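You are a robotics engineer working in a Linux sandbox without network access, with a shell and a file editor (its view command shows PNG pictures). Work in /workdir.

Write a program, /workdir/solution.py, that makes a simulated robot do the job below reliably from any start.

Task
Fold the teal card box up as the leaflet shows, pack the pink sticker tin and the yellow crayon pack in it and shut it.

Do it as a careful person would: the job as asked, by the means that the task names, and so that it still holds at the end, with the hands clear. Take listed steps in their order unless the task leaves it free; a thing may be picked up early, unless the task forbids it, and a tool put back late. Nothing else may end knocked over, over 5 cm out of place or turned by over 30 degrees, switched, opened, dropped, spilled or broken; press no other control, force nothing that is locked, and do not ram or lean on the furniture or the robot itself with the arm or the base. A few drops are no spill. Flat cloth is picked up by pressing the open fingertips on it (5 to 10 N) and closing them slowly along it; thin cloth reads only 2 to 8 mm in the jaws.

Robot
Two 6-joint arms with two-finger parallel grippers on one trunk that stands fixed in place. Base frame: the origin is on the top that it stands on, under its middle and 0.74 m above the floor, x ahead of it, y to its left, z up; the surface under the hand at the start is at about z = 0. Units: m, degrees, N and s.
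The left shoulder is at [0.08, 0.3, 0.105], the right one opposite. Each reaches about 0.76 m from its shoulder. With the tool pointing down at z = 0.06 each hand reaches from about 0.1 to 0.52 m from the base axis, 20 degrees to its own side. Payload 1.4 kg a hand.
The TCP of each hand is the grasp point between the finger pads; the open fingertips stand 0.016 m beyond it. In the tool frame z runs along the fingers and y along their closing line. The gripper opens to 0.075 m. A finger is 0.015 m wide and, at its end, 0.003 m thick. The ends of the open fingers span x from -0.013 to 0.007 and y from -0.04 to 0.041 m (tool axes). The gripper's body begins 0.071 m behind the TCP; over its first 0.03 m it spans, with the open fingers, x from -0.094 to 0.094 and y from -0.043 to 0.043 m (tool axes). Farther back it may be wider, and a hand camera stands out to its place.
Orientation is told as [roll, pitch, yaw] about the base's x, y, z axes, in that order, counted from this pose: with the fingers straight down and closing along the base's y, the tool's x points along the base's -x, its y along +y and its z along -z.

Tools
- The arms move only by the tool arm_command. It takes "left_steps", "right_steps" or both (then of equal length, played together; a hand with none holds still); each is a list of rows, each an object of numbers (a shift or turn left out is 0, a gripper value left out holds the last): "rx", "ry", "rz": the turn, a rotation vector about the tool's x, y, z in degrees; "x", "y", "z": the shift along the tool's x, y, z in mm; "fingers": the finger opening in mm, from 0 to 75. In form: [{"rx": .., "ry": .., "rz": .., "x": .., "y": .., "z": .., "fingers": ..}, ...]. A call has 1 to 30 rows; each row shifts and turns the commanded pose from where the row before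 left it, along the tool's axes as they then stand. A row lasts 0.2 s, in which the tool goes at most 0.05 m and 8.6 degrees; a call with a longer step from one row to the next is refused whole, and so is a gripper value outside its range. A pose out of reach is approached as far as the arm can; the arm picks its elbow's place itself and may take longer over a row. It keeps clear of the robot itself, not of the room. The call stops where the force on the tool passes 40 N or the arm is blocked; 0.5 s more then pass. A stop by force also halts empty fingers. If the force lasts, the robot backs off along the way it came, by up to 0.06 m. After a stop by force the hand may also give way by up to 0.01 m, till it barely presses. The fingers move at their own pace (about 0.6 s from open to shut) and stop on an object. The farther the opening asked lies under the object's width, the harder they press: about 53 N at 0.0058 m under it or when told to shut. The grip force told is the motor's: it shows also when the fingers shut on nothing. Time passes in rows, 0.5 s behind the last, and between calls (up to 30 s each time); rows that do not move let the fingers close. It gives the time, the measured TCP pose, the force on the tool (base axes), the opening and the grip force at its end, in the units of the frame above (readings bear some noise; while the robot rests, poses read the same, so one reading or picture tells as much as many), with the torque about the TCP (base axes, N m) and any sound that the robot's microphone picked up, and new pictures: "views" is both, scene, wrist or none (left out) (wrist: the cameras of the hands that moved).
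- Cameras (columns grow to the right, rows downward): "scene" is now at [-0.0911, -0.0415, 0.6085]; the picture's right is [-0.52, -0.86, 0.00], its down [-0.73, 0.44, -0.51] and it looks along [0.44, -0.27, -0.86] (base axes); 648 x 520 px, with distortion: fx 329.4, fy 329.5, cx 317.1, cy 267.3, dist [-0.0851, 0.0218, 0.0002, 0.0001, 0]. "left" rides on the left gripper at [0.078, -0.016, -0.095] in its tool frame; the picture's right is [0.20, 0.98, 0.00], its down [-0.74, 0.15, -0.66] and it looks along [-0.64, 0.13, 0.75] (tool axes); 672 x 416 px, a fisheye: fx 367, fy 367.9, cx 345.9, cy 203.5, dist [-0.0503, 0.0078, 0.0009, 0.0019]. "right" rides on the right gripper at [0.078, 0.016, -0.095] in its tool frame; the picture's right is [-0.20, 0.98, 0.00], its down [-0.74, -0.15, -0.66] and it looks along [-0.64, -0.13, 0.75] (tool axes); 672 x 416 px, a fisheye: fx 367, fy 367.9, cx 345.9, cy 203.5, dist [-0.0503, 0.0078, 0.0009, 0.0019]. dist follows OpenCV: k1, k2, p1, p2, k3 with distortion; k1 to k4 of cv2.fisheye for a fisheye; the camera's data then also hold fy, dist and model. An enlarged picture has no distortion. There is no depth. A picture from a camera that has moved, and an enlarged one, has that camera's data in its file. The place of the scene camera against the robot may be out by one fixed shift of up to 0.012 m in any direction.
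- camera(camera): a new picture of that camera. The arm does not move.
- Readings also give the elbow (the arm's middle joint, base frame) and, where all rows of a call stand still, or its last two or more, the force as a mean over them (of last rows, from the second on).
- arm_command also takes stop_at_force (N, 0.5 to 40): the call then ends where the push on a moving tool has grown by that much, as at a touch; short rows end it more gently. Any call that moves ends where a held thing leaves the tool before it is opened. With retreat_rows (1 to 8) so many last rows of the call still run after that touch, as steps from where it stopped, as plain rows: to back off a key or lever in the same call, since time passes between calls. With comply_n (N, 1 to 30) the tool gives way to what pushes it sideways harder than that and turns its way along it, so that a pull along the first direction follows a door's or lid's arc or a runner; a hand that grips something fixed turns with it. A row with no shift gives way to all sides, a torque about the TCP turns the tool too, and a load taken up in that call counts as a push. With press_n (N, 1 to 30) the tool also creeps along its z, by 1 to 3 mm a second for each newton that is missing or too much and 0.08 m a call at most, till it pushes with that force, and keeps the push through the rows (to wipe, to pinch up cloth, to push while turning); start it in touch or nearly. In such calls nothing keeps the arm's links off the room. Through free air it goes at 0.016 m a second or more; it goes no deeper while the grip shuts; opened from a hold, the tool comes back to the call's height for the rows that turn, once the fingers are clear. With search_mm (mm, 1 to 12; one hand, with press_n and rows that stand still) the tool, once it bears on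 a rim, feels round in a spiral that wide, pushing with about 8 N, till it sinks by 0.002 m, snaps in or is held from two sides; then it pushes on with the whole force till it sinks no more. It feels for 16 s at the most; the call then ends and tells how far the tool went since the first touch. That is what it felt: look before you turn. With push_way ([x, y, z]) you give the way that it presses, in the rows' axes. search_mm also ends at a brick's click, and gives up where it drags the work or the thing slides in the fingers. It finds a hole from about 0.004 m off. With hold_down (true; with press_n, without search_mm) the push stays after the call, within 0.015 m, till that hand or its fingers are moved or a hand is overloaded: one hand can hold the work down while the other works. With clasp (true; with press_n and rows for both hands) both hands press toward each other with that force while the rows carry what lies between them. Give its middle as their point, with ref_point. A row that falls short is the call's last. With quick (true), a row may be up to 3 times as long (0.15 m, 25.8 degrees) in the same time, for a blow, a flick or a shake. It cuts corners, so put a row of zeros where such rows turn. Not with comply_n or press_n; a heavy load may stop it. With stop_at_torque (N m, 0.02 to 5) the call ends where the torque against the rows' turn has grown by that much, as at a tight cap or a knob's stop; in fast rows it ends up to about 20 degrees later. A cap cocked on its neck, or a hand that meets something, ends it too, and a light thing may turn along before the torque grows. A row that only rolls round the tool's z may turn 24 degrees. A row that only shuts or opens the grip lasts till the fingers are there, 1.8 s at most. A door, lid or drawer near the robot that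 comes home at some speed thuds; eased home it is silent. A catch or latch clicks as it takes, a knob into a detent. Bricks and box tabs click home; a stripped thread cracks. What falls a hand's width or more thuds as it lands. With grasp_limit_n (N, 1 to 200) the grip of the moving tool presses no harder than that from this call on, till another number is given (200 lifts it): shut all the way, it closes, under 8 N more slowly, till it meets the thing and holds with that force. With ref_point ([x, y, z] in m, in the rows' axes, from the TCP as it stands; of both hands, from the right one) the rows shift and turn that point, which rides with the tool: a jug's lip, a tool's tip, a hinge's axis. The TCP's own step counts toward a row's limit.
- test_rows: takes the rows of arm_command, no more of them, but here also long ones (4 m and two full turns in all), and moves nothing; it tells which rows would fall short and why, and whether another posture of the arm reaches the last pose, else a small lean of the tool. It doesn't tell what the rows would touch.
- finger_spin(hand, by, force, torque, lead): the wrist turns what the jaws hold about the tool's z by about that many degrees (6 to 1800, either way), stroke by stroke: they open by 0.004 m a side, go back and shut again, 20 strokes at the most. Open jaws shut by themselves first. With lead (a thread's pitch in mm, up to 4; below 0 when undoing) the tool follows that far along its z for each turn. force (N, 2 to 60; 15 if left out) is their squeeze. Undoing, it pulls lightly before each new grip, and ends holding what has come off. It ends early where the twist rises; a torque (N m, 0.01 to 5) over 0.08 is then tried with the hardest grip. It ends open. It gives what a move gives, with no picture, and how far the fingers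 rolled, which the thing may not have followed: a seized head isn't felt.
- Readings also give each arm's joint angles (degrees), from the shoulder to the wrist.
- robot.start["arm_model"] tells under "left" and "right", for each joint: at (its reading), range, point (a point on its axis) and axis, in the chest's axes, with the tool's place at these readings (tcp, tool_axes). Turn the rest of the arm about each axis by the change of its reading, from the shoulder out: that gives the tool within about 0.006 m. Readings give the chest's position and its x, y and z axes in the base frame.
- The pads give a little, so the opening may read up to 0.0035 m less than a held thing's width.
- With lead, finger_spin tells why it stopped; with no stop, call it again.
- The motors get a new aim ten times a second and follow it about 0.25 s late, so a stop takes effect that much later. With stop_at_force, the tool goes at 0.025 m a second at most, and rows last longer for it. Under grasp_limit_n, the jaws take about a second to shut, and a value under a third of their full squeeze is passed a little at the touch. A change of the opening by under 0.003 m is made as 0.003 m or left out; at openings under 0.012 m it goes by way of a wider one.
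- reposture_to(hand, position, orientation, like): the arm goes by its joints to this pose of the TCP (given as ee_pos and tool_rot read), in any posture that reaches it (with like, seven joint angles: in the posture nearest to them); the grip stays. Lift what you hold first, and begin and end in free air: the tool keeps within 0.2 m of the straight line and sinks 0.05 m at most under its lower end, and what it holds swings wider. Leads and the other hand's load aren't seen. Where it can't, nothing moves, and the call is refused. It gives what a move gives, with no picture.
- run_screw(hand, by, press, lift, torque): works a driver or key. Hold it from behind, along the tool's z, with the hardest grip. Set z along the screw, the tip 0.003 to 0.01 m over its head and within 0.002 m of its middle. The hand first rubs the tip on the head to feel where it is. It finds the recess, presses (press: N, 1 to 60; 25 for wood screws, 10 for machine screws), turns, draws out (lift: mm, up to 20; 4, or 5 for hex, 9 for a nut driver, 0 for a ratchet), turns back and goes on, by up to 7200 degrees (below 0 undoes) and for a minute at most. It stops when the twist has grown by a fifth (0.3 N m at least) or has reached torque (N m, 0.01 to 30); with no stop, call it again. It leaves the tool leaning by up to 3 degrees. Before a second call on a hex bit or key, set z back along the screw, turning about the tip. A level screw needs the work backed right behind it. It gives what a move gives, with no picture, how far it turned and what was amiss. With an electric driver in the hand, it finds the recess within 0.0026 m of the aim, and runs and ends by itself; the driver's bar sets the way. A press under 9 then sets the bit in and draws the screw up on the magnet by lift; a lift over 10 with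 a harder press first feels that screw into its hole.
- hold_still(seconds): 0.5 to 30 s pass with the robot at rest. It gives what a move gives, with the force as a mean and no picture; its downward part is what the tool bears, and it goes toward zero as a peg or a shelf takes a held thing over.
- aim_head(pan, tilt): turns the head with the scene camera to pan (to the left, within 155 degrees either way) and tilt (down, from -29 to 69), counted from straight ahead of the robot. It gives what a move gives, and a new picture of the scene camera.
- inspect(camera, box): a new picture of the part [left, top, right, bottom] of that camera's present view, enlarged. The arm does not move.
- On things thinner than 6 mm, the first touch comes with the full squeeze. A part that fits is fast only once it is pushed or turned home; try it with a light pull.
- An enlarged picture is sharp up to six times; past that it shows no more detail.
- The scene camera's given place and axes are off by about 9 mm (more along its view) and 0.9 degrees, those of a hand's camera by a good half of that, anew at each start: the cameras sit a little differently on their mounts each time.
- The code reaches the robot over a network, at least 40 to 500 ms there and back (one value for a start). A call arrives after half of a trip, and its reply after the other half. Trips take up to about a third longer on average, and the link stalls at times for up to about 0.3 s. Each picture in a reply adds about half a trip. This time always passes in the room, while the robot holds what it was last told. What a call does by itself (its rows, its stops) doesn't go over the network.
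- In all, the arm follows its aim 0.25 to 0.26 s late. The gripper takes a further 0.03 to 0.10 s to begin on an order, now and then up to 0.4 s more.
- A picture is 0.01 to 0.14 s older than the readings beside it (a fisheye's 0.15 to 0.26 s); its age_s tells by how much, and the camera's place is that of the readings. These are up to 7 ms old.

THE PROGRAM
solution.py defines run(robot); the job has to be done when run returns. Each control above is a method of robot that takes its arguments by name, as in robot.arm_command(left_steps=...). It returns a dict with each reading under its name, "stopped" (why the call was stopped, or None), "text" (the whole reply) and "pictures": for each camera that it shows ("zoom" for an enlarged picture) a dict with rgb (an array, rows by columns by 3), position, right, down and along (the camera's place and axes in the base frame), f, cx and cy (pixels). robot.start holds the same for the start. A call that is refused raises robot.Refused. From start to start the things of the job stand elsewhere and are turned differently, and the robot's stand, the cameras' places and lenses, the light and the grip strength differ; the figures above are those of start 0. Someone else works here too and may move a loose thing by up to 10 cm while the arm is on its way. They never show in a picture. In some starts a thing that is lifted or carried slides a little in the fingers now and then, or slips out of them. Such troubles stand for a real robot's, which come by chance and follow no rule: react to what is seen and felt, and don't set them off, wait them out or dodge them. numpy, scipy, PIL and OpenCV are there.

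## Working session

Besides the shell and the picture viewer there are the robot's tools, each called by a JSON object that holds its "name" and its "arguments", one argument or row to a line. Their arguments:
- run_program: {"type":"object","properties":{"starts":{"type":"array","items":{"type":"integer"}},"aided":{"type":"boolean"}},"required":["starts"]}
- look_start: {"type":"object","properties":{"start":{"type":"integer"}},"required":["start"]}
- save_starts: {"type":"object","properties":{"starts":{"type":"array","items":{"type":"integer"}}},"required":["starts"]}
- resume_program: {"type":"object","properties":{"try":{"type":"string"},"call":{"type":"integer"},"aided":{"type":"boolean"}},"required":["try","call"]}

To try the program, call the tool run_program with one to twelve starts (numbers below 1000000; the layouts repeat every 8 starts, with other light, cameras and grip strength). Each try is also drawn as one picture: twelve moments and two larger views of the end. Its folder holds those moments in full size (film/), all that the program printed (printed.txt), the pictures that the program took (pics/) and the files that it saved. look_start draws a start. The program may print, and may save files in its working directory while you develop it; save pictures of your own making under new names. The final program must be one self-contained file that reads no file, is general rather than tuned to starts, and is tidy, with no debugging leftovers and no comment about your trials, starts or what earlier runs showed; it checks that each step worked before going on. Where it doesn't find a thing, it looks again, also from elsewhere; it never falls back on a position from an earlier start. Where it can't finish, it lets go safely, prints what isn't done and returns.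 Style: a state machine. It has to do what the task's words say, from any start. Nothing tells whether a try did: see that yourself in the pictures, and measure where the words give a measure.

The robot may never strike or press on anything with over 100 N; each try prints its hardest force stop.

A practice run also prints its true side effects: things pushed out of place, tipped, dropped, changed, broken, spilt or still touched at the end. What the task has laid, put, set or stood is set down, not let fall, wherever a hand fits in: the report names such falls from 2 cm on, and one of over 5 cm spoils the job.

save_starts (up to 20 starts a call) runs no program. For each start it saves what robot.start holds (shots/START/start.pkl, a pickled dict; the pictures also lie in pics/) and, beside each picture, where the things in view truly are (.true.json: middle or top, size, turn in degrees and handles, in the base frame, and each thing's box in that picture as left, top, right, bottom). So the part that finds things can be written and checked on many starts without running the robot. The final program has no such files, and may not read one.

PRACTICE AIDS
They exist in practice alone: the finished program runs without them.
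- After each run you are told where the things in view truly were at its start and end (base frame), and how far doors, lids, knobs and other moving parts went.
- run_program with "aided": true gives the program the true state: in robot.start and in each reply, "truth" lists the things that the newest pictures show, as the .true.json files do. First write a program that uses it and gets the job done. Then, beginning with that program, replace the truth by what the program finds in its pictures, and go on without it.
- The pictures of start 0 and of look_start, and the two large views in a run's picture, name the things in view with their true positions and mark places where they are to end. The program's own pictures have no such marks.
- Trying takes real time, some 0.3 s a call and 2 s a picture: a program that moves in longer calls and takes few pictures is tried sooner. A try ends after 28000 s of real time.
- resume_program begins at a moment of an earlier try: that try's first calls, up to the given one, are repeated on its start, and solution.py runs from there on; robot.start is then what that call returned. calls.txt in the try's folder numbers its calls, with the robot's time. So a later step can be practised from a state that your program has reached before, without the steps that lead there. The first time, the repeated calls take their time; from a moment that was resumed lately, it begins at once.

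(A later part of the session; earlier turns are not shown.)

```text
truly, parts that move: teal card box right back ear turns from 90 (shut) to 0 (open) degrees: 0 at the start, -78.8 to 172 on the way, 89.5 at the end; teal card box right lid wing turns from 90 (shut) to 0 (open) degrees: 0 at the start, 0 to 172 on the way, 100.7 at the end; teal card box right side turns from 90 (shut) to 0 (open) degrees: -0 at the start, -0 to 161.5 on the way, 90.6 at the end; teal card box back wall turns from 90 (shut) to 0 (open) degrees: -0 at the start, -1.2 to 90.4 on the way, 87.9 at the end; teal card box lid turns from 90 (shut) to 0 (open) degrees: 0 at the start, -12.8 to 93.6 on the way, 93.6 at the end; teal card box lid flap turns from 90 (shut) to 0 (open) degrees: 0 at the start, 0 to 106.6 on the way, 86.2 at the end; teal card box right front ear turns from 90 (shut) to 0 (open) degrees: -0 at the start, -78.8 to 155.7 on the way, 89.6 at the end; teal card box left lid wing turns from 90 (shut) to 0 (open) degrees: 0 at the start, 0 to 172 on the way, 94.2 at the end
fold_sides: left arm: stopped in row 9 (left hand): the force on the tool passed its limit at 40 N (the readings are from after the stop); the commanded pose is now the measured one
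The box is folded, packed and shut.

start 139: the program ran to its end; ended at 1663 s after 697 calls; force stops 1, the hardest at 40 N; side effects: none; picture: runs/102_start139/film.png
truly, at the start (base frame, m): teal card box middle [0.19, 0.111, 0.002], turned -8.0 degrees; pink sticker tin middle [0.059, -0.168, 0.009], turned 31.0 degrees; teal card box inside top [0.19, 0.113, 0.003], turned -8.0 degrees; yellow crayon pack middle [0.21, -0.225, 0.008], turned 27.0 degrees; card box leaflet middle [0.52, 0.224, 0.133], turned -87.0 degrees; teal card box right lid wing middle [0.329, 0.313, 0.002], turned to 0.0 degrees (shut 90.0, open 0.0); teal card box right back ear middle [0.324, 0.201, 0.002], turned to 0.0 degrees (shut 90.0, open 0.0); teal card box lid middle [0.221, 0.325, 0.002], turned to 0.0 degrees (shut 90.0, open 0.0); teal card box back wall middle [0.206, 0.221, 0.002], turned to -0.0 degrees (shut 90.0, open 0.0); teal card box lid flap middle [0.235, 0.425, 0.002], turned to 0.0 degrees (shut 90.0, open 0.0); teal card box right side middle [0.309, 0.094, 0.002], turned to -0.0 degrees (shut 90.0, open 0.0); teal card box left lid wing middle [0.113, 0.344, 0.002], turned to 0.0 degrees (shut 90.0, open 0.0); teal card box right front ear middle [0.294, -0.012, 0.002], turned to -0.0 degrees (shut 90.0, open 0.0); teal card box left back ear middle [0.086, 0.235, 0.002], turned to 0.0 degrees (shut 90.0, open 0.0); teal card box inner wall middle [0.165, -0.062, 0.002], turned to -0.0 degrees (shut 90.0, open 0.0); teal card box wall top middle [0.17, -0.03, 0.002], turned to -0.0 degrees (shut 90.0, open 0.0)
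truly, at the end (base frame, m): teal card box middle [0.242, -0.068, 0.002], turned -9.0 degrees; teal card box wall top middle [0.23, -0.145, 0.06], turned to 82.4 degrees (shut 90.0, open 0.0); teal card box front wall middle [0.229, -0.148, 0.031], turned to 89.6 degrees (shut 90.0, open 0.0); teal card box inner wall middle [0.23, -0.141, 0.032], turned to 96.8 degrees (shut 90.0, open 0.0); card box leaflet middle [0.52, 0.224, 0.133], turned -87.0 degrees; teal card box lid flap middle [0.231, -0.137, 0.036], turned to 88.1 degrees (shut 90.0, open 0.0); teal card box left front ear middle [0.168, -0.135, 0.031], turned to 89.6 degrees (shut 90.0, open 0.0); teal card box right lid wing middle [0.328, -0.078, 0.038], turned to 90.9 degrees (shut 90.0, open 0.0); teal card box right side middle [0.333, -0.082, 0.031], turned to 89.2 degrees (shut 90.0, open 0.0); teal card box lid middle [0.243, -0.061, 0.06], turned to 91.7 degrees (shut 90.0, open 0.0); teal card box left lid wing middle [0.159, -0.051, 0.038], turned to 94.2 degrees (shut 90.0, open 0.0); teal card box left side middle [0.152, -0.053, 0.031], turned to 89.5 degrees (shut 90.0, open 0.0); teal card box back wall middle [0.255, 0.014, 0.031], turned to 87.8 degrees (shut 90.0, open 0.0); teal card box left back ear middle [0.193, 0.02, 0.031], turned to 89.5 degrees (shut 90.0, open 0.0); teal card box right back ear middle [0.316, 0.0, 0.031], turned to 89.5 degrees (shut 90.0, open 0.0); pink tea beaker middle [0.284, -0.79, 0.045], turned -90.0 degrees
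truly, parts that move: teal card box right lid wing turns from 90 (shut) to 0 (open) degrees: 0 at the start, 0 to 172 on the way, 90.9 at the end; teal card box right back ear turns from 90 (shut) to 0 (open) degrees: 0 at the start, -49.2 to 172 on the way, 89.5 at the end; teal card box lid turns from 90 (shut) to 0 (open) degrees: 0 at the start, -3.7 to 91.7 on the way, 91.7 at the end; teal card box back wall turns from 90 (shut) to 0 (open) degrees: -0 at the start, -2.2 to 90.5 on the way, 87.8 at the end; teal card box lid flap turns from 90 (shut) to 0 (open) degrees: 0 at the start, 0 to 107.4 on the way, 88.1 at the end; teal card box right side turns from 90 (shut) to 0 (open) degrees: -0 at the start, -0 to 154.2 on the way, 89.2 at the end; teal card box left lid wing turns from 90 (shut) to 0 (open) degrees: 0 at the start, 0 to 172 on the way, 94.2 at the end; teal card box right front ear turns from 90 (shut) to 0 (open) degrees: -0 at the start, -55.6 to 161.6 on the way, 89.6 at the end
fold_sides: left arm: stopped in row 9 (left hand): the force on the tool passed its limit at 40 N (the readings are from after the stop); the commanded pose is now the measured one
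The box is folded, packed and shut.

start 140: the program ran to its end; ended at 1763 s after 741 calls; force stops 0; side effects: none; picture: runs/102_start140/film.png
truly, at the start (base frame, m): teal card box middle [0.175, 0.114, 0.002], turned 18.0 degrees; pink sticker tin middle [0.141, -0.159, 0.009], turned 3.0 degrees; teal card box inside top [0.175, 0.115, 0.003], turned 18.0 degrees; yellow crayon pack middle [0.315, -0.17, 0.008], turned 39.0 degrees; teal card box right back ear middle [0.257, 0.253, 0.002], turned to 0.0 degrees (shut 90.0, open 0.0); teal card box right lid wing middle [0.212, 0.356, 0.002], turned to 0.0 degrees (shut 90.0, open 0.0); teal card box right side middle [0.29, 0.151, 0.002], turned to -0.0 degrees (shut 90.0, open 0.0); teal card box back wall middle [0.141, 0.219, 0.002], turned to -0.0 degrees (shut 90.0, open 0.0); card box leaflet middle [0.49, 0.146, 0.133], turned -71.0 degrees; teal card box lid middle [0.109, 0.32, 0.002], turned to 0.0 degrees (shut 90.0, open 0.0); teal card box right front ear middle [0.323, 0.048, 0.002], turned to -0.0 degrees (shut 90.0, open 0.0); teal card box lid flap middle [0.078, 0.416, 0.002], turned to 0.0 degrees (shut 90.0, open 0.0); teal card box inner wall middle [0.229, -0.053, 0.002], turned to -0.0 degrees (shut 90.0, open 0.0); teal card box left lid wing middle [0.004, 0.289, 0.002], turned to 0.0 degrees (shut 90.0, open 0.0); teal card box left back ear middle [0.028, 0.179, 0.002], turned to 0.0 degrees (shut 90.0, open 0.0); teal card box front wall middle [0.209, 0.008, 0.002], turned to -0.0 degrees (shut 90.0, open 0.0)
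truly, at the end (base frame, m): teal card box middle [0.285, -0.102, 0.002], turned 11.0 degrees; pink sticker tin middle [0.32, -0.088, 0.012], turned 103.0 degrees; teal card box inside top [0.285, -0.1, 0.003], turned 11.0 degrees; yellow crayon pack middle [0.247, -0.107, 0.011], turned 101.0 degrees; teal card box wall top middle [0.301, -0.179, 0.06], turned to 90.4 degrees (shut 90.0, open 0.0); teal card box left front ear middle [0.239, -0.191, 0.031], turned to 89.6 degrees (shut 90.0, open 0.0); teal card box front wall middle [0.301, -0.182, 0.031], turned to 89.5 degrees (shut 90.0, open 0.0); teal card box inner wall middle [0.3, -0.175, 0.031], turned to 88.9 degrees (shut 90.0, open 0.0); teal card box lid flap middle [0.299, -0.171, 0.033], turned to 87.1 degrees (shut 90.0, open 0.0); teal card box right front ear middle [0.362, -0.166, 0.031], turned to 89.6 degrees (shut 90.0, open 0.0); teal card box lid middle [0.284, -0.095, 0.059], turned to 92.7 degrees (shut 90.0, open 0.0); teal card box left lid wing middle [0.199, -0.115, 0.036], turned to 88.8 degrees (shut 90.0, open 0.0); teal card box left side middle [0.195, -0.12, 0.031], turned to 89.4 degrees (shut 90.0, open 0.0); card box leaflet middle [0.49, 0.146, 0.133], turned -71.0 degrees; teal card box right lid wing middle [0.368, -0.081, 0.036], turned to 93.7 degrees (shut 90.0, open 0.0); teal card box right side middle [0.375, -0.084, 0.031], turned to 89.8 degrees (shut 90.0, open 0.0)
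truly, parts that move: teal card box right back ear turns from 90 (shut) to 0 (open) degrees: 0 at the start, -78.6 to 172.1 on the way, 89.5 at the end; teal card box right lid wing turns from 90 (shut) to 0 (open) degrees: 0 at the start, 0 to 172 on the way, 93.7 at the end; teal card box right side turns from 90 (shut) to 0 (open) degrees: -0 at the start, -0 to 161.4 on the way, 89.8 at the end; teal card box back wall turns from 90 (shut) to 0 (open) degrees: -0 at the start, -1 to 90.5 on the way, 87.9 at the end; teal card box lid turns from 90 (shut) to 0 (open) degrees: 0 at the start, -4.1 to 92.7 on the way, 92.7 at the end; teal card box right front ear turns from 90 (shut) to 0 (open) degrees: -0 at the start, -78.6 to 159 on the way, 89.6 at the end; teal card box lid flap turns from 90 (shut) to 0 (open) degrees: 0 at the start, 0 to 111.5 on the way, 87.1 at the end; teal card box inner wall turns from 90 (shut) to 0 (open) degrees: -0 at the start, -0 to 128.3 on the way, 88.9 at the end
make_room: the pink sticker tin is not under the hand
raise_front_wall: a panel stands otherwise than it seemed
raise_front_wall: no hand can reach
raise_back_wall: the box is not where it was seen
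The box is folded, packed and shut.

start 141: the program ran to its end; ended at 1695 s after 678 calls; force stops 0; side effects: none; picture: runs/102_start141/film.png
truly, at the start (base frame, m): teal card box middle [0.184, -0.14, 0.002], turned -8.0 degrees; pink sticker tin middle [0.042, -0.456, 0.009], turned -19.0 degrees; teal card box inside top [0.184, -0.138, 0.003], turned -8.0 degrees; yellow crayon pack middle [0.234, -0.498, 0.008], turned -28.0 degrees; teal card box lid flap middle [0.231, 0.174, 0.002], turned to 0.0 degrees (shut 90.0, open 0.0); teal card box inner wall middle [0.159, -0.313, 0.002], turned to -0.0 degrees (shut 90.0, open 0.0); teal card box right lid wing middle [0.325, 0.062, 0.002], turned to 0.0 degrees (shut 90.0, open 0.0); teal card box wall top middle [0.163, -0.281, 0.002], turned to -0.0 degrees (shut 90.0, open 0.0); teal card box lid middle [0.216, 0.074, 0.002], turned to 0.0 degrees (shut 90.0, open 0.0); teal card box front wall middle [0.168, -0.249, 0.002], turned to -0.0 degrees (shut 90.0, open 0.0); teal card box right front ear middle [0.288, -0.264, 0.002], turned to -0.0 degrees (shut 90.0, open 0.0); teal card box left front ear middle [0.049, -0.228, 0.002], turned to -0.0 degrees (shut 90.0, open 0.0); teal card box left lid wing middle [0.108, 0.094, 0.002], turned to 0.0 degrees (shut 90.0, open 0.0); teal card box right back ear middle [0.319, -0.051, 0.002], turned to 0.0 degrees (shut 90.0, open 0.0); card box leaflet middle [0.527, -0.08, 0.133], turned -83.0 degrees; teal card box back wall middle [0.2, -0.03, 0.002], turned to -0.0 degrees (shut 90.0, open 0.0)
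truly, at the end (base frame, m): teal card box middle [0.257, -0.085, 0.002], turned -24.0 degrees; teal card box inside top [0.258, -0.083, 0.003], turned -24.0 degrees; teal card box wall top middle [0.225, -0.157, 0.06], turned to 86.7 degrees (shut 90.0, open 0.0); teal card box front wall middle [0.224, -0.16, 0.031], turned to 89.5 degrees (shut 90.0, open 0.0); teal card box inner wall middle [0.227, -0.153, 0.031], turned to 92.6 degrees (shut 90.0, open 0.0); teal card box lid flap middle [0.229, -0.149, 0.034], turned to 87.3 degrees (shut 90.0, open 0.0); teal card box right side middle [0.341, -0.122, 0.031], turned to 89.4 degrees (shut 90.0, open 0.0); teal card box right lid wing middle [0.337, -0.116, 0.037], turned to 94.6 degrees (shut 90.0, open 0.0); teal card box left front ear middle [0.169, -0.131, 0.031], turned to 89.6 degrees (shut 90.0, open 0.0); teal card box lid middle [0.26, -0.078, 0.059], turned to 92.5 degrees (shut 90.0, open 0.0); teal card box left lid wing middle [0.181, -0.047, 0.037], turned to 94.0 degrees (shut 90.0, open 0.0); teal card box left side middle [0.173, -0.048, 0.031], turned to 89.5 degrees (shut 90.0, open 0.0); teal card box right back ear middle [0.346, -0.038, 0.031], turned to 89.5 degrees (shut 90.0, open 0.0); teal card box left back ear middle [0.232, 0.012, 0.031], turned to 89.5 degrees (shut 90.0, open 0.0); card box leaflet middle [0.527, -0.08, 0.133], turned -83.0 degrees; teal card box back wall middle [0.291, -0.009, 0.031], turned to 87.9 degrees (shut 90.0, open 0.0)
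truly, parts that move: teal card box lid flap turns from 90 (shut) to 0 (open) degrees: 0 at the start, 0 to 116.6 on the way, 87.3 at the end; teal card box inner wall turns from 90 (shut) to 0 (open) degrees: -0 at the start, -0.1 to 123.4 on the way, 92.6 at the end; teal card box right lid wing turns from 90 (shut) to 0 (open) degrees: 0 at the start, 0 to 172 on the way, 94.6 at the end; teal card box wall top turns from 90 (shut) to 0 (open) degrees: -0 at the start, -0.6 to 89.5 on the way, 86.7 at the end; teal card box lid turns from 90 (shut) to 0 (open) degrees: 0 at the start, -4.2 to 92.5 on the way, 92.5 at the end; teal card box front wall turns from 90 (shut) to 0 (open) degrees: -0 at the start, -0.2 to 90.5 on the way, 89.5 at the end; teal card box right front ear turns from 90 (shut) to 0 (open) degrees: -0 at the start, -50.2 to 155.9 on the way, 89.6 at the end; teal card box left front ear turns from 90 (shut) to 0 (open) degrees: -0 at the start, -78.8 to 152.8 on the way, 89.6 at the end
The box is folded, packed and shut.

start 142: the program ran to its end; ended at 1651 s after 677 calls; force stops 1, the hardest at 43 N; side effects: none; picture: runs/102_start142/film.png
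truly, at the start (base frame, m): teal card box middle [0.214, -0.122, 0.002], turned 1.0 degrees; pink sticker tin middle [0.169, -0.439, 0.009], turned 30.0 degrees; teal card box inside top [0.214, -0.12, 0.003], turned 1.0 degrees; yellow crayon pack middle [0.328, -0.404, 0.008], turned 32.0 degrees; teal card box right lid wing middle [0.321, 0.099, 0.002], turned to 0.0 degrees (shut 90.0, open 0.0); teal card box lid flap middle [0.211, 0.196, 0.002], turned to 0.0 degrees (shut 90.0, open 0.0); teal card box lid middle [0.212, 0.095, 0.002], turned to 0.0 degrees (shut 90.0, open 0.0); teal card box right back ear middle [0.334, -0.013, 0.002], turned to 0.0 degrees (shut 90.0, open 0.0); card box leaflet middle [0.515, -0.027, 0.133], turned -98.0 degrees; teal card box left lid wing middle [0.102, 0.097, 0.002], turned to 0.0 degrees (shut 90.0, open 0.0); teal card box back wall middle [0.213, -0.011, 0.002], turned to -0.0 degrees (shut 90.0, open 0.0); teal card box inner wall middle [0.216, -0.297, 0.002], turned to -0.0 degrees (shut 90.0, open 0.0); teal card box wall top middle [0.216, -0.265, 0.002], turned to -0.0 degrees (shut 90.0, open 0.0); teal card box left front ear middle [0.095, -0.231, 0.002], turned to -0.0 degrees (shut 90.0, open 0.0); teal card box right side middle [0.335, -0.12, 0.002], turned to -0.0 degrees (shut 90.0, open 0.0); teal card box front wall middle [0.215, -0.232, 0.002], turned to -0.0 degrees (shut 90.0, open 0.0)
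truly, at the end (base frame, m): teal card box middle [0.229, 0.016, 0.002], turned -12.0 degrees; pink sticker tin middle [0.266, 0.012, 0.012], turned -101.0 degrees; teal card box inside top [0.229, 0.018, 0.003], turned -12.0 degrees; yellow crayon pack middle [0.193, 0.026, 0.011], turned 78.0 degrees; teal card box back wall middle [0.246, 0.097, 0.031], turned to 87.9 degrees (shut 90.0, open 0.0); teal card box left back ear middle [0.184, 0.106, 0.031], turned to 89.6 degrees (shut 90.0, open 0.0); teal card box right back ear middle [0.306, 0.08, 0.03], turned to 89.5 degrees (shut 90.0, open 0.0); teal card box right front ear middle [0.273, -0.073, 0.03], turned to 89.6 degrees (shut 90.0, open 0.0); teal card box wall top middle [0.213, -0.061, 0.06], turned to 87.3 degrees (shut 90.0, open 0.0); teal card box front wall middle [0.212, -0.064, 0.031], turned to 89.5 degrees (shut 90.0, open 0.0); teal card box inner wall middle [0.213, -0.057, 0.031], turned to 92.0 degrees (shut 90.0, open 0.0); teal card box lid flap middle [0.214, -0.053, 0.034], turned to 87.2 degrees (shut 90.0, open 0.0); teal card box lid middle [0.23, 0.023, 0.059], turned to 92.6 degrees (shut 90.0, open 0.0); teal card box left front ear middle [0.152, -0.048, 0.031], turned to 89.6 degrees (shut 90.0, open 0.0); teal card box left lid wing middle [0.146, 0.038, 0.036], turned to 93.9 degrees (shut 90.0, open 0.0); teal card box right lid wing middle [0.314, 0.002, 0.036], turned to 91.2 degrees (shut 90.0, open 0.0)
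truly, parts that move: teal card box right lid wing turns from 90 (shut) to 0 (open) degrees: 0 at the start, 0 to 172 on the way, 91.2 at the end; teal card box lid flap turns from 90 (shut) to 0 (open) degrees: 0 at the start, 0 to 114.4 on the way, 87.2 at the end; teal card box lid turns from 90 (shut) to 0 (open) degrees: 0 at the start, -3.4 to 92.6 on the way, 92.6 at the end; teal card box right back ear turns from 90 (shut) to 0 (open) degrees: 0 at the start, -77.8 to 165.2 on the way, 89.5 at the end; teal card box left lid wing turns from 90 (shut) to 0 (open) degrees: 0 at the start, 0 to 172 on the way, 93.9 at the end; teal card box back wall turns from 90 (shut) to 0 (open) degrees: -0 at the start, -2.1 to 90.4 on the way, 87.9 at the end; teal card box inner wall turns from 90 (shut) to 0 (open) degrees: -0 at the start, -0 to 114.2 on the way, 92 at the end; teal card box wall top turns from 90 (shut) to 0 (open) degrees: -0 at the start, -1.5 to 89.1 on the way, 87.3 at the end
crease_lid_parts: left arm: stopped in row 8 (left hand): the force on the tool passed its limit at 43 N (the readings are from after the stop); the commanded pose is now the measured one
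The box is folded, packed and shut.

start 143: the program ran to its end; ended at 1965 s after 856 calls; force stops 5, the hardest at 52 N; side effects: none; picture: runs/102_start143/film.png
truly, at the start (base frame, m): teal card box middle [0.261, -0.219, 0.002], turned 52.0 degrees; pink sticker tin middle [0.365, -0.549, 0.009], turned 10.0 degrees; teal card box inside top [0.26, -0.218, 0.003], turned 52.0 degrees; yellow crayon pack middle [0.508, -0.425, 0.008], turned 57.0 degrees; teal card box left front ear middle [0.273, -0.38, 0.002], turned to -0.0 degrees (shut 90.0, open 0.0); teal card box left side middle [0.188, -0.315, 0.002], turned to 0.0 degrees (shut 90.0, open 0.0); teal card box left back ear middle [0.103, -0.249, 0.002], turned to 0.0 degrees (shut 90.0, open 0.0); teal card box front wall middle [0.349, -0.287, 0.002], turned to -0.0 degrees (shut 90.0, open 0.0); card box leaflet middle [0.46, -0.025, 0.133], turned -54.0 degrees; teal card box wall top middle [0.375, -0.307, 0.002], turned to -0.0 degrees (shut 90.0, open 0.0); teal card box right lid wing middle [0.154, 0.002, 0.002], turned to 0.0 degrees (shut 90.0, open 0.0); teal card box inner wall middle [0.4, -0.326, 0.002], turned to -0.0 degrees (shut 90.0, open 0.0); teal card box right back ear middle [0.25, -0.058, 0.002], turned to 0.0 degrees (shut 90.0, open 0.0); teal card box back wall middle [0.174, -0.151, 0.002], turned to -0.0 degrees (shut 90.0, open 0.0); teal card box left lid wing middle [0.021, -0.171, 0.002], turned to 0.0 degrees (shut 90.0, open 0.0); teal card box right side middle [0.335, -0.124, 0.002], turned to -0.0 degrees (shut 90.0, open 0.0)
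truly, at the end (base frame, m): teal card box middle [0.264, -0.236, 0.002], turned 8.0 degrees; teal card box inside top [0.264, -0.234, 0.003], turned 8.0 degrees; teal card box wall top middle [0.275, -0.314, 0.06], turned to 80.9 degrees (shut 90.0, open 0.0); teal card box front wall middle [0.275, -0.317, 0.031], turned to 89.6 degrees (shut 90.0, open 0.0); teal card box inner wall middle [0.274, -0.31, 0.032], turned to 98.3 degrees (shut 90.0, open 0.0); teal card box lid flap middle [0.273, -0.306, 0.034], turned to 87.2 degrees (shut 90.0, open 0.0); teal card box left front ear middle [0.213, -0.322, 0.031], turned to 89.6 degrees (shut 90.0, open 0.0); teal card box right front ear middle [0.335, -0.305, 0.03], turned to 89.6 degrees (shut 90.0, open 0.0); teal card box lid middle [0.263, -0.229, 0.059], turned to 92.6 degrees (shut 90.0, open 0.0); teal card box left lid wing middle [0.177, -0.244, 0.036], turned to 89.4 degrees (shut 90.0, open 0.0); teal card box left side middle [0.173, -0.249, 0.031], turned to 89.4 degrees (shut 90.0, open 0.0); teal card box right lid wing middle [0.348, -0.221, 0.036], turned to 94.3 degrees (shut 90.0, open 0.0); teal card box right side middle [0.354, -0.224, 0.031], turned to 91.3 degrees (shut 90.0, open 0.0); card box leaflet middle [0.461, -0.024, 0.133], turned -54.0 degrees; teal card box left back ear middle [0.191, -0.167, 0.031], turned to 89.7 degrees (shut 90.0, open 0.0); teal card box back wall middle [0.253, -0.154, 0.031], turned to 87.9 degrees (shut 90.0, open 0.0)
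truly, parts that move: teal card box left front ear turns from 90 (shut) to 0 (open) degrees: -0 at the start, -76.9 to 153.3 on the way, 89.6 at the end; teal card box left side turns from 90 (shut) to 0 (open) degrees: 0 at the start, 0 to 161 on the way, 89.4 at the end; teal card box left back ear turns from 90 (shut) to 0 (open) degrees: 0 at the start, -76.9 to 172 on the way, 89.7 at the end; teal card box front wall turns from 90 (shut) to 0 (open) degrees: -0 at the start, -0.2 to 90.7 on the way, 89.6 at the end; teal card box wall top turns from 90 (shut) to 0 (open) degrees: -0 at the start, -0.2 to 82.6 on the way, 80.9 at the end; teal card box right lid wing turns from 90 (shut) to 0 (open) degrees: 0 at the start, 0 to 172 on the way, 94.3 at the end; teal card box inner wall turns from 90 (shut) to 0 (open) degrees: -0 at the start, -0 to 124.5 on the way, 98.3 at the end; teal card box right back ear turns from 90 (shut) to 0 (open) degrees: 0 at the start, -78.5 to 172 on the way, 89.8 at the end
fold_sides: right arm: stopped in row 9 (right hand): the force on the tool passed its limit at 42 N (the readings are from after the stop); the commanded pose is now the measured one
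turn_ears: right arm: stopped in row 2 (right hand): the force on the tool passed its limit at 40 N (the readings are from after the stop); the commanded pose is now the measured one
roll_inner_wall: right arm: stopped in row 7 (right hand): the force on the tool passed its limit at 52 N (the readings are from after the stop); the commanded pose is now the measured one
crease_lid_parts: right arm: stopped in row 4 (right hand): the force on the tool passed its limit at 43 N (the readings are from after the stop); the commanded pose is now the measured one
crease_lid_parts: right arm: stopped in row 4 (right hand): the force on the tool passed its limit at 42 N (the readings are from after the stop); the commanded pose is now the measured one
The box is folded, packed and shut.

start 144: the program ran to its end; ended at 1459 s after 606 calls; force stops 0; side effects: none; picture: runs/102_start144/film.png
truly, at the start (base frame, m): teal card box middle [0.156, -0.147, 0.002], turned 5.0 degrees; pink sticker tin middle [0.079, -0.51, 0.009], turned -1.0 degrees; teal card box inside top [0.156, -0.145, 0.003], turned 5.0 degrees; yellow crayon pack middle [0.233, -0.492, 0.008], turned -22.0 degrees; teal card box inner wall middle [0.172, -0.321, 0.002], turned to -0.0 degrees (shut 90.0, open 0.0); teal card box wall top middle [0.169, -0.289, 0.002], turned to -0.0 degrees (shut 90.0, open 0.0); teal card box right lid wing middle [0.244, 0.082, 0.002], turned to 0.0 degrees (shut 90.0, open 0.0); teal card box front wall middle [0.166, -0.257, 0.002], turned to -0.0 degrees (shut 90.0, open 0.0); teal card box lid flap middle [0.126, 0.169, 0.002], turned to 0.0 degrees (shut 90.0, open 0.0); teal card box left front ear middle [0.046, -0.265,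 0.002], turned to -0.0 degrees (shut 90.0, open 0.0); teal card box right front ear middle [0.286, -0.243, 0.002], turned to -0.0 degrees (shut 90.0, open 0.0); teal card box lid middle [0.136, 0.069, 0.002], turned to 0.0 degrees (shut 90.0, open 0.0); teal card box right back ear middle [0.266, -0.028, 0.002], turned to 0.0 degrees (shut 90.0, open 0.0); teal card box left side middle [0.036, -0.158, 0.002], turned to 0.0 degrees (shut 90.0, open 0.0); teal card box back wall middle [0.145, -0.036, 0.002], turned to -0.0 degrees (shut 90.0, open 0.0); teal card box right side middle [0.276, -0.135, 0.002], turned to -0.0 degrees (shut 90.0, open 0.0)
truly, at the end (base frame, m): teal card box middle [0.293, -0.073, 0.002], turned -23.0 degrees; teal card box inside top [0.294, -0.071, 0.003], turned -23.0 degrees; teal card box wall top middle [0.262, -0.145, 0.06], turned to 91.0 degrees (shut 90.0, open 0.0); card box leaflet middle [0.471, -0.211, 0.133], turned -108.0 degrees; teal card box front wall middle [0.261, -0.148, 0.031], turned to 89.5 degrees (shut 90.0, open 0.0); teal card box inner wall middle [0.264, -0.142, 0.031], turned to 88.3 degrees (shut 90.0, open 0.0); teal card box lid flap middle [0.266, -0.137, 0.031], turned to 86.2 degrees (shut 90.0, open 0.0); teal card box left front ear middle [0.205, -0.121, 0.031], turned to 89.6 degrees (shut 90.0, open 0.0); teal card box right side middle [0.377, -0.108, 0.031], turned to 89.6 degrees (shut 90.0, open 0.0); teal card box right lid wing middle [0.374, -0.102, 0.035], turned to 92.2 degrees (shut 90.0, open 0.0); teal card box lid middle [0.296, -0.066, 0.057], turned to 93.6 degrees (shut 90.0, open 0.0); teal card box left lid wing middle [0.216, -0.036, 0.035], turned to 94.4 degrees (shut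 90.0, open 0.0); teal card box left back ear middle [0.266, 0.024, 0.031], turned to 89.6 degrees (shut 90.0, open 0.0); teal card box left side middle [0.208, -0.037, 0.031], turned to 89.5 degrees (shut 90.0, open 0.0); teal card box back wall middle [0.325, 0.003, 0.031], turned to 87.9 degrees (shut 90.0, open 0.0); teal card box right back ear middle [0.381, -0.025, 0.031], turned to 89.8 degrees (shut 90.0, open 0.0)
truly, parts that move: teal card box inner wall turns from 90 (shut) to 0 (open) degrees: -0 at the start, -0 to 127.1 on the way, 88.3 at the end; teal card box wall top turns from 90 (shut) to 0 (open) degrees: -0 at the start, -0.4 to 93.5 on the way, 91 at the end; teal card box right lid wing turns from 90 (shut) to 0 (open) degrees: 0 at the start, 0 to 172 on the way, 92.2 at the end; teal card box front wall turns from 90 (shut) to 0 (open) degrees: -0 at the start, -0.3 to 90.6 on the way, 89.5 at the end; teal card box lid flap turns from 90 (shut) to 0 (open) degrees: 0 at the start, 0 to 114.1 on the way, 86.2 at the end; teal card box left front ear turns from 90 (shut) to 0 (open) degrees: -0 at the start, -78.9 to 163.5 on the way, 89.6 at the end; teal card box right front ear turns from 90 (shut) to 0 (open) degrees: -0 at the start, -75.8 to 161.4 on the way, 89.6 at the end; teal card box lid turns from 90 (shut) to 0 (open) degrees: 0 at the start, -6 to 93.6 on the way, 93.6 at the end
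The box is folded, packed and shut.

start 145: the program ran to its end; ended at 2605 s after 954 calls; force stops 1, the hardest at 40 N; side effects: none; picture: runs/102_start145/film.png
truly, at the start (base frame, m): teal card box middle [0.189, 0.108, 0.002], turned 38.0 degrees; pink sticker tin middle [0.04, -0.155, 0.009], turned -18.0 degrees; teal card box inside top [0.188, 0.11, 0.003], turned 38.0 degrees; yellow crayon pack middle [0.303, -0.127, 0.008], turned 34.0 degrees; card box leaflet middle [0.497, 0.256, 0.133], turned -96.0 degrees; teal card box right side middle [0.284, 0.183, 0.002], turned to -0.0 degrees (shut 90.0, open 0.0); teal card box right back ear middle [0.217, 0.267, 0.002], turned to 0.0 degrees (shut 90.0, open 0.0); teal card box right front ear middle [0.35, 0.098, 0.002], turned to -0.0 degrees (shut 90.0, open 0.0); teal card box right lid wing middle [0.139, 0.349, 0.002], turned to 0.0 degrees (shut 90.0, open 0.0); teal card box inner wall middle [0.297, -0.029, 0.002], turned to -0.0 degrees (shut 90.0, open 0.0); teal card box back wall middle [0.12, 0.195, 0.002], turned to -0.0 degrees (shut 90.0, open 0.0); teal card box front wall middle [0.257, 0.021, 0.002], turned to -0.0 degrees (shut 90.0, open 0.0); teal card box wall top middle [0.277, -0.004, 0.002], turned to -0.0 degrees (shut 90.0, open 0.0); teal card box left front ear middle [0.161, -0.051, 0.002], turned to -0.0 degrees (shut 90.0, open 0.0); teal card box lid middle [0.055, 0.278, 0.002], turned to -0.0 degrees (shut 90.0, open 0.0); teal card box left side middle [0.094, 0.034, 0.002], turned to 0.0 degrees (shut 90.0, open 0.0)
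truly, at the end (base frame, m): teal card box middle [0.191, -0.013, 0.002], turned -17.0 degrees; pink sticker tin middle [0.155, -0.013, 0.012], turned -104.0 degrees; teal card box inside top [0.192, -0.011, 0.003], turned -17.0 degrees; yellow crayon pack middle [0.228, -0.03, 0.011], turned -106.0 degrees; card box leaflet middle [0.498, 0.259, 0.133], turned -96.0 degrees; teal card box lid middle [0.223, 0.089, 0.12], turned to 52.3 degrees (shut 90.0, open 0.0); teal card box lid flap middle [0.218, 0.074, 0.22], turned to -6.4 degrees (shut 90.0, open 0.0); teal card box left lid wing middle [0.135, 0.093, 0.119], turned to 94.2 degrees (shut 90.0, open 0.0); teal card box wall top middle [0.168, -0.088, 0.06], turned to 80.2 degrees (shut 90.0, open 0.0); teal card box right lid wing middle [0.299, 0.042, 0.119], turned to 91.9 degrees (shut 90.0, open 0.0); teal card box back wall middle [0.221, 0.084, 0.023], turned to 48.2 degrees (shut 90.0, open 0.0); teal card box front wall middle [0.167, -0.091, 0.031], turned to 89.6 degrees (shut 90.0, open 0.0); teal card box inner wall middle [0.169, -0.084, 0.032], turned to 99.0 degrees (shut 90.0, open 0.0); teal card box left back ear middle [0.156, 0.08, 0.03], turned to 89.8 degrees (shut 90.0, open 0.0); teal card box right back ear middle [0.274, 0.044, 0.03], turned to 88.8 degrees (shut 90.0, open 0.0); teal card box right side middle [0.279, -0.04, 0.031], turned to 90.1 degrees (shut 90.0, open 0.0)
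truly, parts that move: teal card box right side turns from 90 (shut) to 0 (open) degrees: -0 at the start, -0 to 161.4 on the way, 90.1 at the end; teal card box right back ear turns from 90 (shut) to 0 (open) degrees: 0 at the start, -78.8 to 172 on the way, 88.8 at the end; teal card box right front ear turns from 90 (shut) to 0 (open) degrees: -0 at the start, -78.8 to 160.1 on the way, 89.6 at the end; teal card box right lid wing turns from 90 (shut) to 0 (open) degrees: 0 at the start, 0 to 172 on the way, 91.9 at the end; teal card box inner wall turns from 90 (shut) to 0 (open) degrees: -0 at the start, -0 to 128.1 on the way, 99 at the end; teal card box back wall turns from 90 (shut) to 0 (open) degrees: -0 at the start, -1.3 to 90.4 on the way, 48.2 at the end; teal card box front wall turns from 90 (shut) to 0 (open) degrees: -0 at the start, -0.2 to 90.6 on the way, 89.6 at the end; teal card box wall top turns from 90 (shut) to 0 (open) degrees: -0 at the start, -0.8 to 91.5 on the way, 80.2 at the end
pack: the yellow crayon pack is not in the hand
shut: no hand can reach
shut: no hand can reach
shut: no hand can reach
shut: no hand can reach
shut: left arm: stopped in row 18 (right hand): the force on the tool passed its limit at 40 N (the readings are from after the stop); the commanded pose is now the measured one
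shut: no hand can reach
shut: no hand can reach
shut: no hand can reach
shut: the lid has withstood 12 tries
Not done: shut

start 146: the program ran to its end; ended at 1879 s after 778 calls; force stops 0; side effects: none; picture: runs/102_start146/film.png
truly, at the start (base frame, m): teal card box middle [0.165, 0.125, 0.002], turned 12.0 degrees; pink sticker tin middle [0.037, -0.107, 0.009], turned 11.0 degrees; teal card box inside top [0.165, 0.127, 0.003], turned 12.0 degrees; yellow crayon pack middle [0.219, -0.141, 0.008], turned 6.0 degrees; teal card box right back ear middle [0.261, 0.256, 0.002], turned to 0.0 degrees (shut 90.0, open 0.0); card box leaflet middle [0.459, 0.308, 0.133], turned -76.0 degrees; teal card box right lid wing middle [0.227, 0.363, 0.002], turned to 0.0 degrees (shut 90.0, open 0.0); teal card box right side middle [0.283, 0.15, 0.002], turned to -0.0 degrees (shut 90.0, open 0.0); teal card box back wall middle [0.142, 0.234, 0.002], turned to -0.0 degrees (shut 90.0, open 0.0); teal card box lid middle [0.12, 0.337, 0.002], turned to 0.0 degrees (shut 90.0, open 0.0); teal card box lid flap middle [0.1, 0.436, 0.002], turned to 0.0 degrees (shut 90.0, open 0.0); teal card box right front ear middle [0.305, 0.045, 0.002], turned to -0.0 degrees (shut 90.0, open 0.0); teal card box left lid wing middle [0.013, 0.318, 0.002], turned to 0.0 degrees (shut 90.0, open 0.0); teal card box left back ear middle [0.025, 0.206, 0.002], turned to 0.0 degrees (shut 90.0, open 0.0); teal card box front wall middle [0.188, 0.017, 0.002], turned to -0.0 degrees (shut 90.0, open 0.0); teal card box inner wall middle [0.202, -0.046, 0.002], turned to -0.0 degrees (shut 90.0, open 0.0)
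truly, at the end (base frame, m): teal card box middle [0.334, -0.096, 0.002], turned 9.0 degrees; teal card box inside top [0.333, -0.094, 0.003], turned 9.0 degrees; card box leaflet middle [0.459, 0.308, 0.133], turned -76.0 degrees; teal card box wall top middle [0.346, -0.173, 0.06], turned to 82.5 degrees (shut 90.0, open 0.0); teal card box left front ear middle [0.285, -0.183, 0.03], turned to 89.6 degrees (shut 90.0, open 0.0); teal card box front wall middle [0.347, -0.176, 0.031], turned to 89.6 degrees (shut 90.0, open 0.0); teal card box inner wall middle [0.345, -0.169, 0.032], turned to 96.8 degrees (shut 90.0, open 0.0); teal card box lid flap middle [0.345, -0.165, 0.032], turned to 86.7 degrees (shut 90.0, open 0.0); teal card box left side middle [0.244, -0.11, 0.031], turned to 90.8 degrees (shut 90.0, open 0.0); teal card box left lid wing middle [0.249, -0.105, 0.036], turned to 94.7 degrees (shut 90.0, open 0.0); teal card box lid middle [0.333, -0.089, 0.058], turned to 93.2 degrees (shut 90.0, open 0.0); teal card box right lid wing middle [0.415, -0.079, 0.036], turned to 101.0 degrees (shut 90.0, open 0.0); teal card box right side middle [0.424, -0.081, 0.031], turned to 90.3 degrees (shut 90.0, open 0.0); teal card box left back ear middle [0.26, -0.028, 0.03], turned to 89.7 degrees (shut 90.0, open 0.0); teal card box back wall middle [0.321, -0.014, 0.031], turned to 87.9 degrees (shut 90.0, open 0.0); teal card box right back ear middle [0.382, -0.008, 0.03], turned to 89.5 degrees (shut 90.0, open 0.0)
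truly, parts that move: teal card box right back ear turns from 90 (shut) to 0 (open) degrees: 0 at the start, -78.8 to 172 on the way, 89.5 at the end; teal card box right lid wing turns from 90 (shut) to 0 (open) degrees: 0 at the start, 0 to 172 on the way, 101 at the end; teal card box right side turns from 90 (shut) to 0 (open) degrees: -0 at the start, -0 to 161.6 on the way, 90.3 at the end; teal card box back wall turns from 90 (shut) to 0 (open) degrees: -0 at the start, -1.7 to 90.5 on the way, 87.9 at the end; teal card box lid turns from 90 (shut) to 0 (open) degrees: 0 at the start, -10.3 to 93.2 on the way, 93.2 at the end; teal card box lid flap turns from 90 (shut) to 0 (open) degrees: 0 at the start, 0 to 106.5 on the way, 86.7 at the end; teal card box right front ear turns from 90 (shut) to 0 (open) degrees: -0 at the start, -78.9 to 156.1 on the way, 89.6 at the end; teal card box left lid wing turns from 90 (shut) to 0 (open) degrees: 0 at the start, 0 to 172 on the way, 94.7 at the end
The box is folded, packed and shut.

start 147: the program ran to its end; ended at 1776 s after 692 calls; force stops 0; side effects: none; picture: runs/102_start147/film.png
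truly, at the start (base frame, m): teal card box middle [0.19, 0.111, 0.002], turned -8.0 degrees; pink sticker tin middle [0.059, -0.168, 0.009], turned 31.0 degrees; teal card box inside top [0.19, 0.113, 0.003], turned -8.0 degrees; yellow crayon pack middle [0.21, -0.225, 0.008], turned 27.0 degrees; card box leaflet middle [0.52, 0.224, 0.133], turned -87.0 degrees; teal card box right lid wing middle [0.329, 0.313, 0.002], turned to 0.0 degrees (shut 90.0, open 0.0); teal card box right back ear middle [0.324, 0.201, 0.002], turned to 0.0 degrees (shut 90.0, open 0.0); teal card box lid middle [0.221, 0.325, 0.002], turned to 0.0 degrees (shut 90.0, open 0.0); teal card box back wall middle [0.206, 0.221, 0.002], turned to -0.0 degrees (shut 90.0, open 0.0); teal card box lid flap middle [0.235, 0.425, 0.002], turned to 0.0 degrees (shut 90.0, open 0.0); teal card box right side middle [0.309, 0.094, 0.002], turned to -0.0 degrees (shut 90.0, open 0.0); teal card box left lid wing middle [0.113, 0.344, 0.002], turned to 0.0 degrees (shut 90.0, open 0.0); teal card box right front ear middle [0.294, -0.012, 0.002], turned to -0.0 degrees (shut 90.0, open 0.0); teal card box left back ear middle [0.086, 0.235, 0.002], turned to 0.0 degrees (shut 90.0, open 0.0); teal card box inner wall middle [0.165, -0.062, 0.002], turned to -0.0 degrees (shut 90.0, open 0.0); teal card box wall top middle [0.17, -0.03, 0.002], turned to -0.0 degrees (shut 90.0, open 0.0)
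truly, at the end (base frame, m): teal card box middle [0.244, -0.073, 0.002], turned -12.0 degrees; teal card box wall top middle [0.229, -0.15, 0.06], turned to 89.9 degrees (shut 90.0, open 0.0); teal card box front wall middle [0.228, -0.154, 0.031], turned to 89.5 degrees (shut 90.0, open 0.0); teal card box inner wall middle [0.23, -0.147, 0.031], turned to 89.4 degrees (shut 90.0, open 0.0); teal card box lid flap middle [0.23, -0.142, 0.033], turned to 87.1 degrees (shut 90.0, open 0.0); card box leaflet middle [0.53, 0.222, 0.133], turned -89.0 degrees; teal card box left front ear middle [0.168, -0.138, 0.031], turned to 89.6 degrees (shut 90.0, open 0.0); teal card box right side middle [0.334, -0.092, 0.031], turned to 90.5 degrees (shut 90.0, open 0.0); teal card box right lid wing middle [0.331, -0.087, 0.036], turned to 89.0 degrees (shut 90.0, open 0.0); teal card box lid middle [0.246, -0.066, 0.059], turned to 92.7 degrees (shut 90.0, open 0.0); teal card box left lid wing middle [0.162, -0.053, 0.036], turned to 94.3 degrees (shut 90.0, open 0.0); teal card box left side middle [0.155, -0.055, 0.031], turned to 90.0 degrees (shut 90.0, open 0.0); teal card box back wall middle [0.261, 0.008, 0.031], turned to 87.9 degrees (shut 90.0, open 0.0); teal card box left back ear middle [0.199, 0.016, 0.031], turned to 89.5 degrees (shut 90.0, open 0.0); teal card box right back ear middle [0.321, -0.009, 0.03], turned to 89.9 degrees (shut 90.0, open 0.0); pink tea beaker middle [0.284, -0.79, 0.045], turned -90.0 degrees
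truly, parts that move: teal card box right lid wing turns from 90 (shut) to 0 (open) degrees: 0 at the start, 0 to 172 on the way, 89 at the end; teal card box right back ear turns from 90 (shut) to 0 (open) degrees: 0 at the start, -48.4 to 172 on the way, 89.9 at the end; teal card box lid turns from 90 (shut) to 0 (open) degrees: 0 at the start, -2.1 to 92.7 on the way, 92.7 at the end; teal card box back wall turns from 90 (shut) to 0 (open) degrees: -0 at the start, -2.4 to 90.5 on the way, 87.9 at the end; teal card box lid flap turns from 90 (shut) to 0 (open) degrees: 0 at the start, 0 to 109 on the way, 87.1 at the end; teal card box right side turns from 90 (shut) to 0 (open) degrees: -0 at the start, -0 to 154 on the way, 90.5 at the end; teal card box left lid wing turns from 90 (shut) to 0 (open) degrees: 0 at the start, 0 to 172 on the way, 94.3 at the end; teal card box right front ear turns from 90 (shut) to 0 (open) degrees: -0 at the start, -54.8 to 156.7 on the way, 89.6 at the end
raise_back_wall: the holding hand has missed the box
The box is folded, packed and shut.
```

```bash
cd /workdir/runs/102_start145; ls pics/*.png | awk -F'[/_]' '$2>640' | sed 's/pics.//; s/.png//' | tr '\n' ' '; echo; awk '$1>690 && $4!="arm_command"{printf "%s:%s:%s ", $1,$2,$4}' calls.txt; echo; tail -3 calls.txt; ls
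```

```text
1014_zoom 1015_scene 1016_zoom 643_zoom 644_scene 645_zoom 648_right 651_left 664_zoom 667_right 670_left 684_zoom 687_right 690_left 706_zoom 709_left 712_right 725_zoom 730_right 740_zoom 741_scene 742_zoom 743_scene 745_right 752_right 759_zoom 760_scene 761_zoom 762_scene 763_scene 765_right 776_zoom 777_scene 778_zoom 779_scene 781_right 788_right 795_zoom 796_scene 797_zoom 798_scene 800_right 808_zoom 811_right 839_zoom 840_scene 841_zoom 842_zoom 843_zoom 846_right 854_zoom 857_right 883_zoom 884_scene 885_zoom 886_zoom 887_zoom 889_right 898_zoom 900_right 908_zoom 911_right 927_zoom 929_right 937_zoom 939_right 948_zoom 951_right 978_zoom 979_scene 980_zoom 981_zoom 982_zoom 983_zoom 987_right 
694:1628.8:reposture_to 701:1640.5:reposture_to 703:1643.6:inspect 704:1644.0:camera 705:1648.2:inspect 706:1648.7:camera 707:1648.9:camera 718:1664.4:reposture_to 720:1667.2:inspect 721:1667.6:camera 722:1671.8:inspect 723:1672.3:camera 730:1684.3:reposture_to 737:1697.5:reposture_to 739:1701.2:inspect 740:1701.7:camera 741:1705.7:inspect 742:1706.2:camera 752:1734.0:inspect 762:1754.2:reposture_to 782:1797.1:inspect 783:1799.4:camera 784:1803.7:inspect 785:1833.8:inspect 786:1863.9:inspect 796:1914.0:inspect 806:1937.3:reposture_to 825:1977.7:inspect 826:1979.4:camera 827:1983.4:inspect 828:2013.5:inspect 829:2043.7:inspect 839:2093.1:inspect 849:2142.4:inspect 862:2198.1:reposture_to 865:2208.8:reposture_to 867:2213.5:inspect 877:2262.8:inspect 887:2312.0:inspect 897:2365.1:reposture_to 917:2408.2:inspect 918:2409.8:camera 919:2413.7:inspect 920:2443.8:inspect 921:2474.0:inspect 922:2504.1:inspect 932:2556.3:reposture_to 952:2599.1:inspect 953:2601.1:camera 954:2605.0:inspect 
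952 2599.1 s inspect
953 2601.1 s camera
954 2605.0 s inspect
calls.txt
film
film.png
pics
printed.txt
solution.py
```

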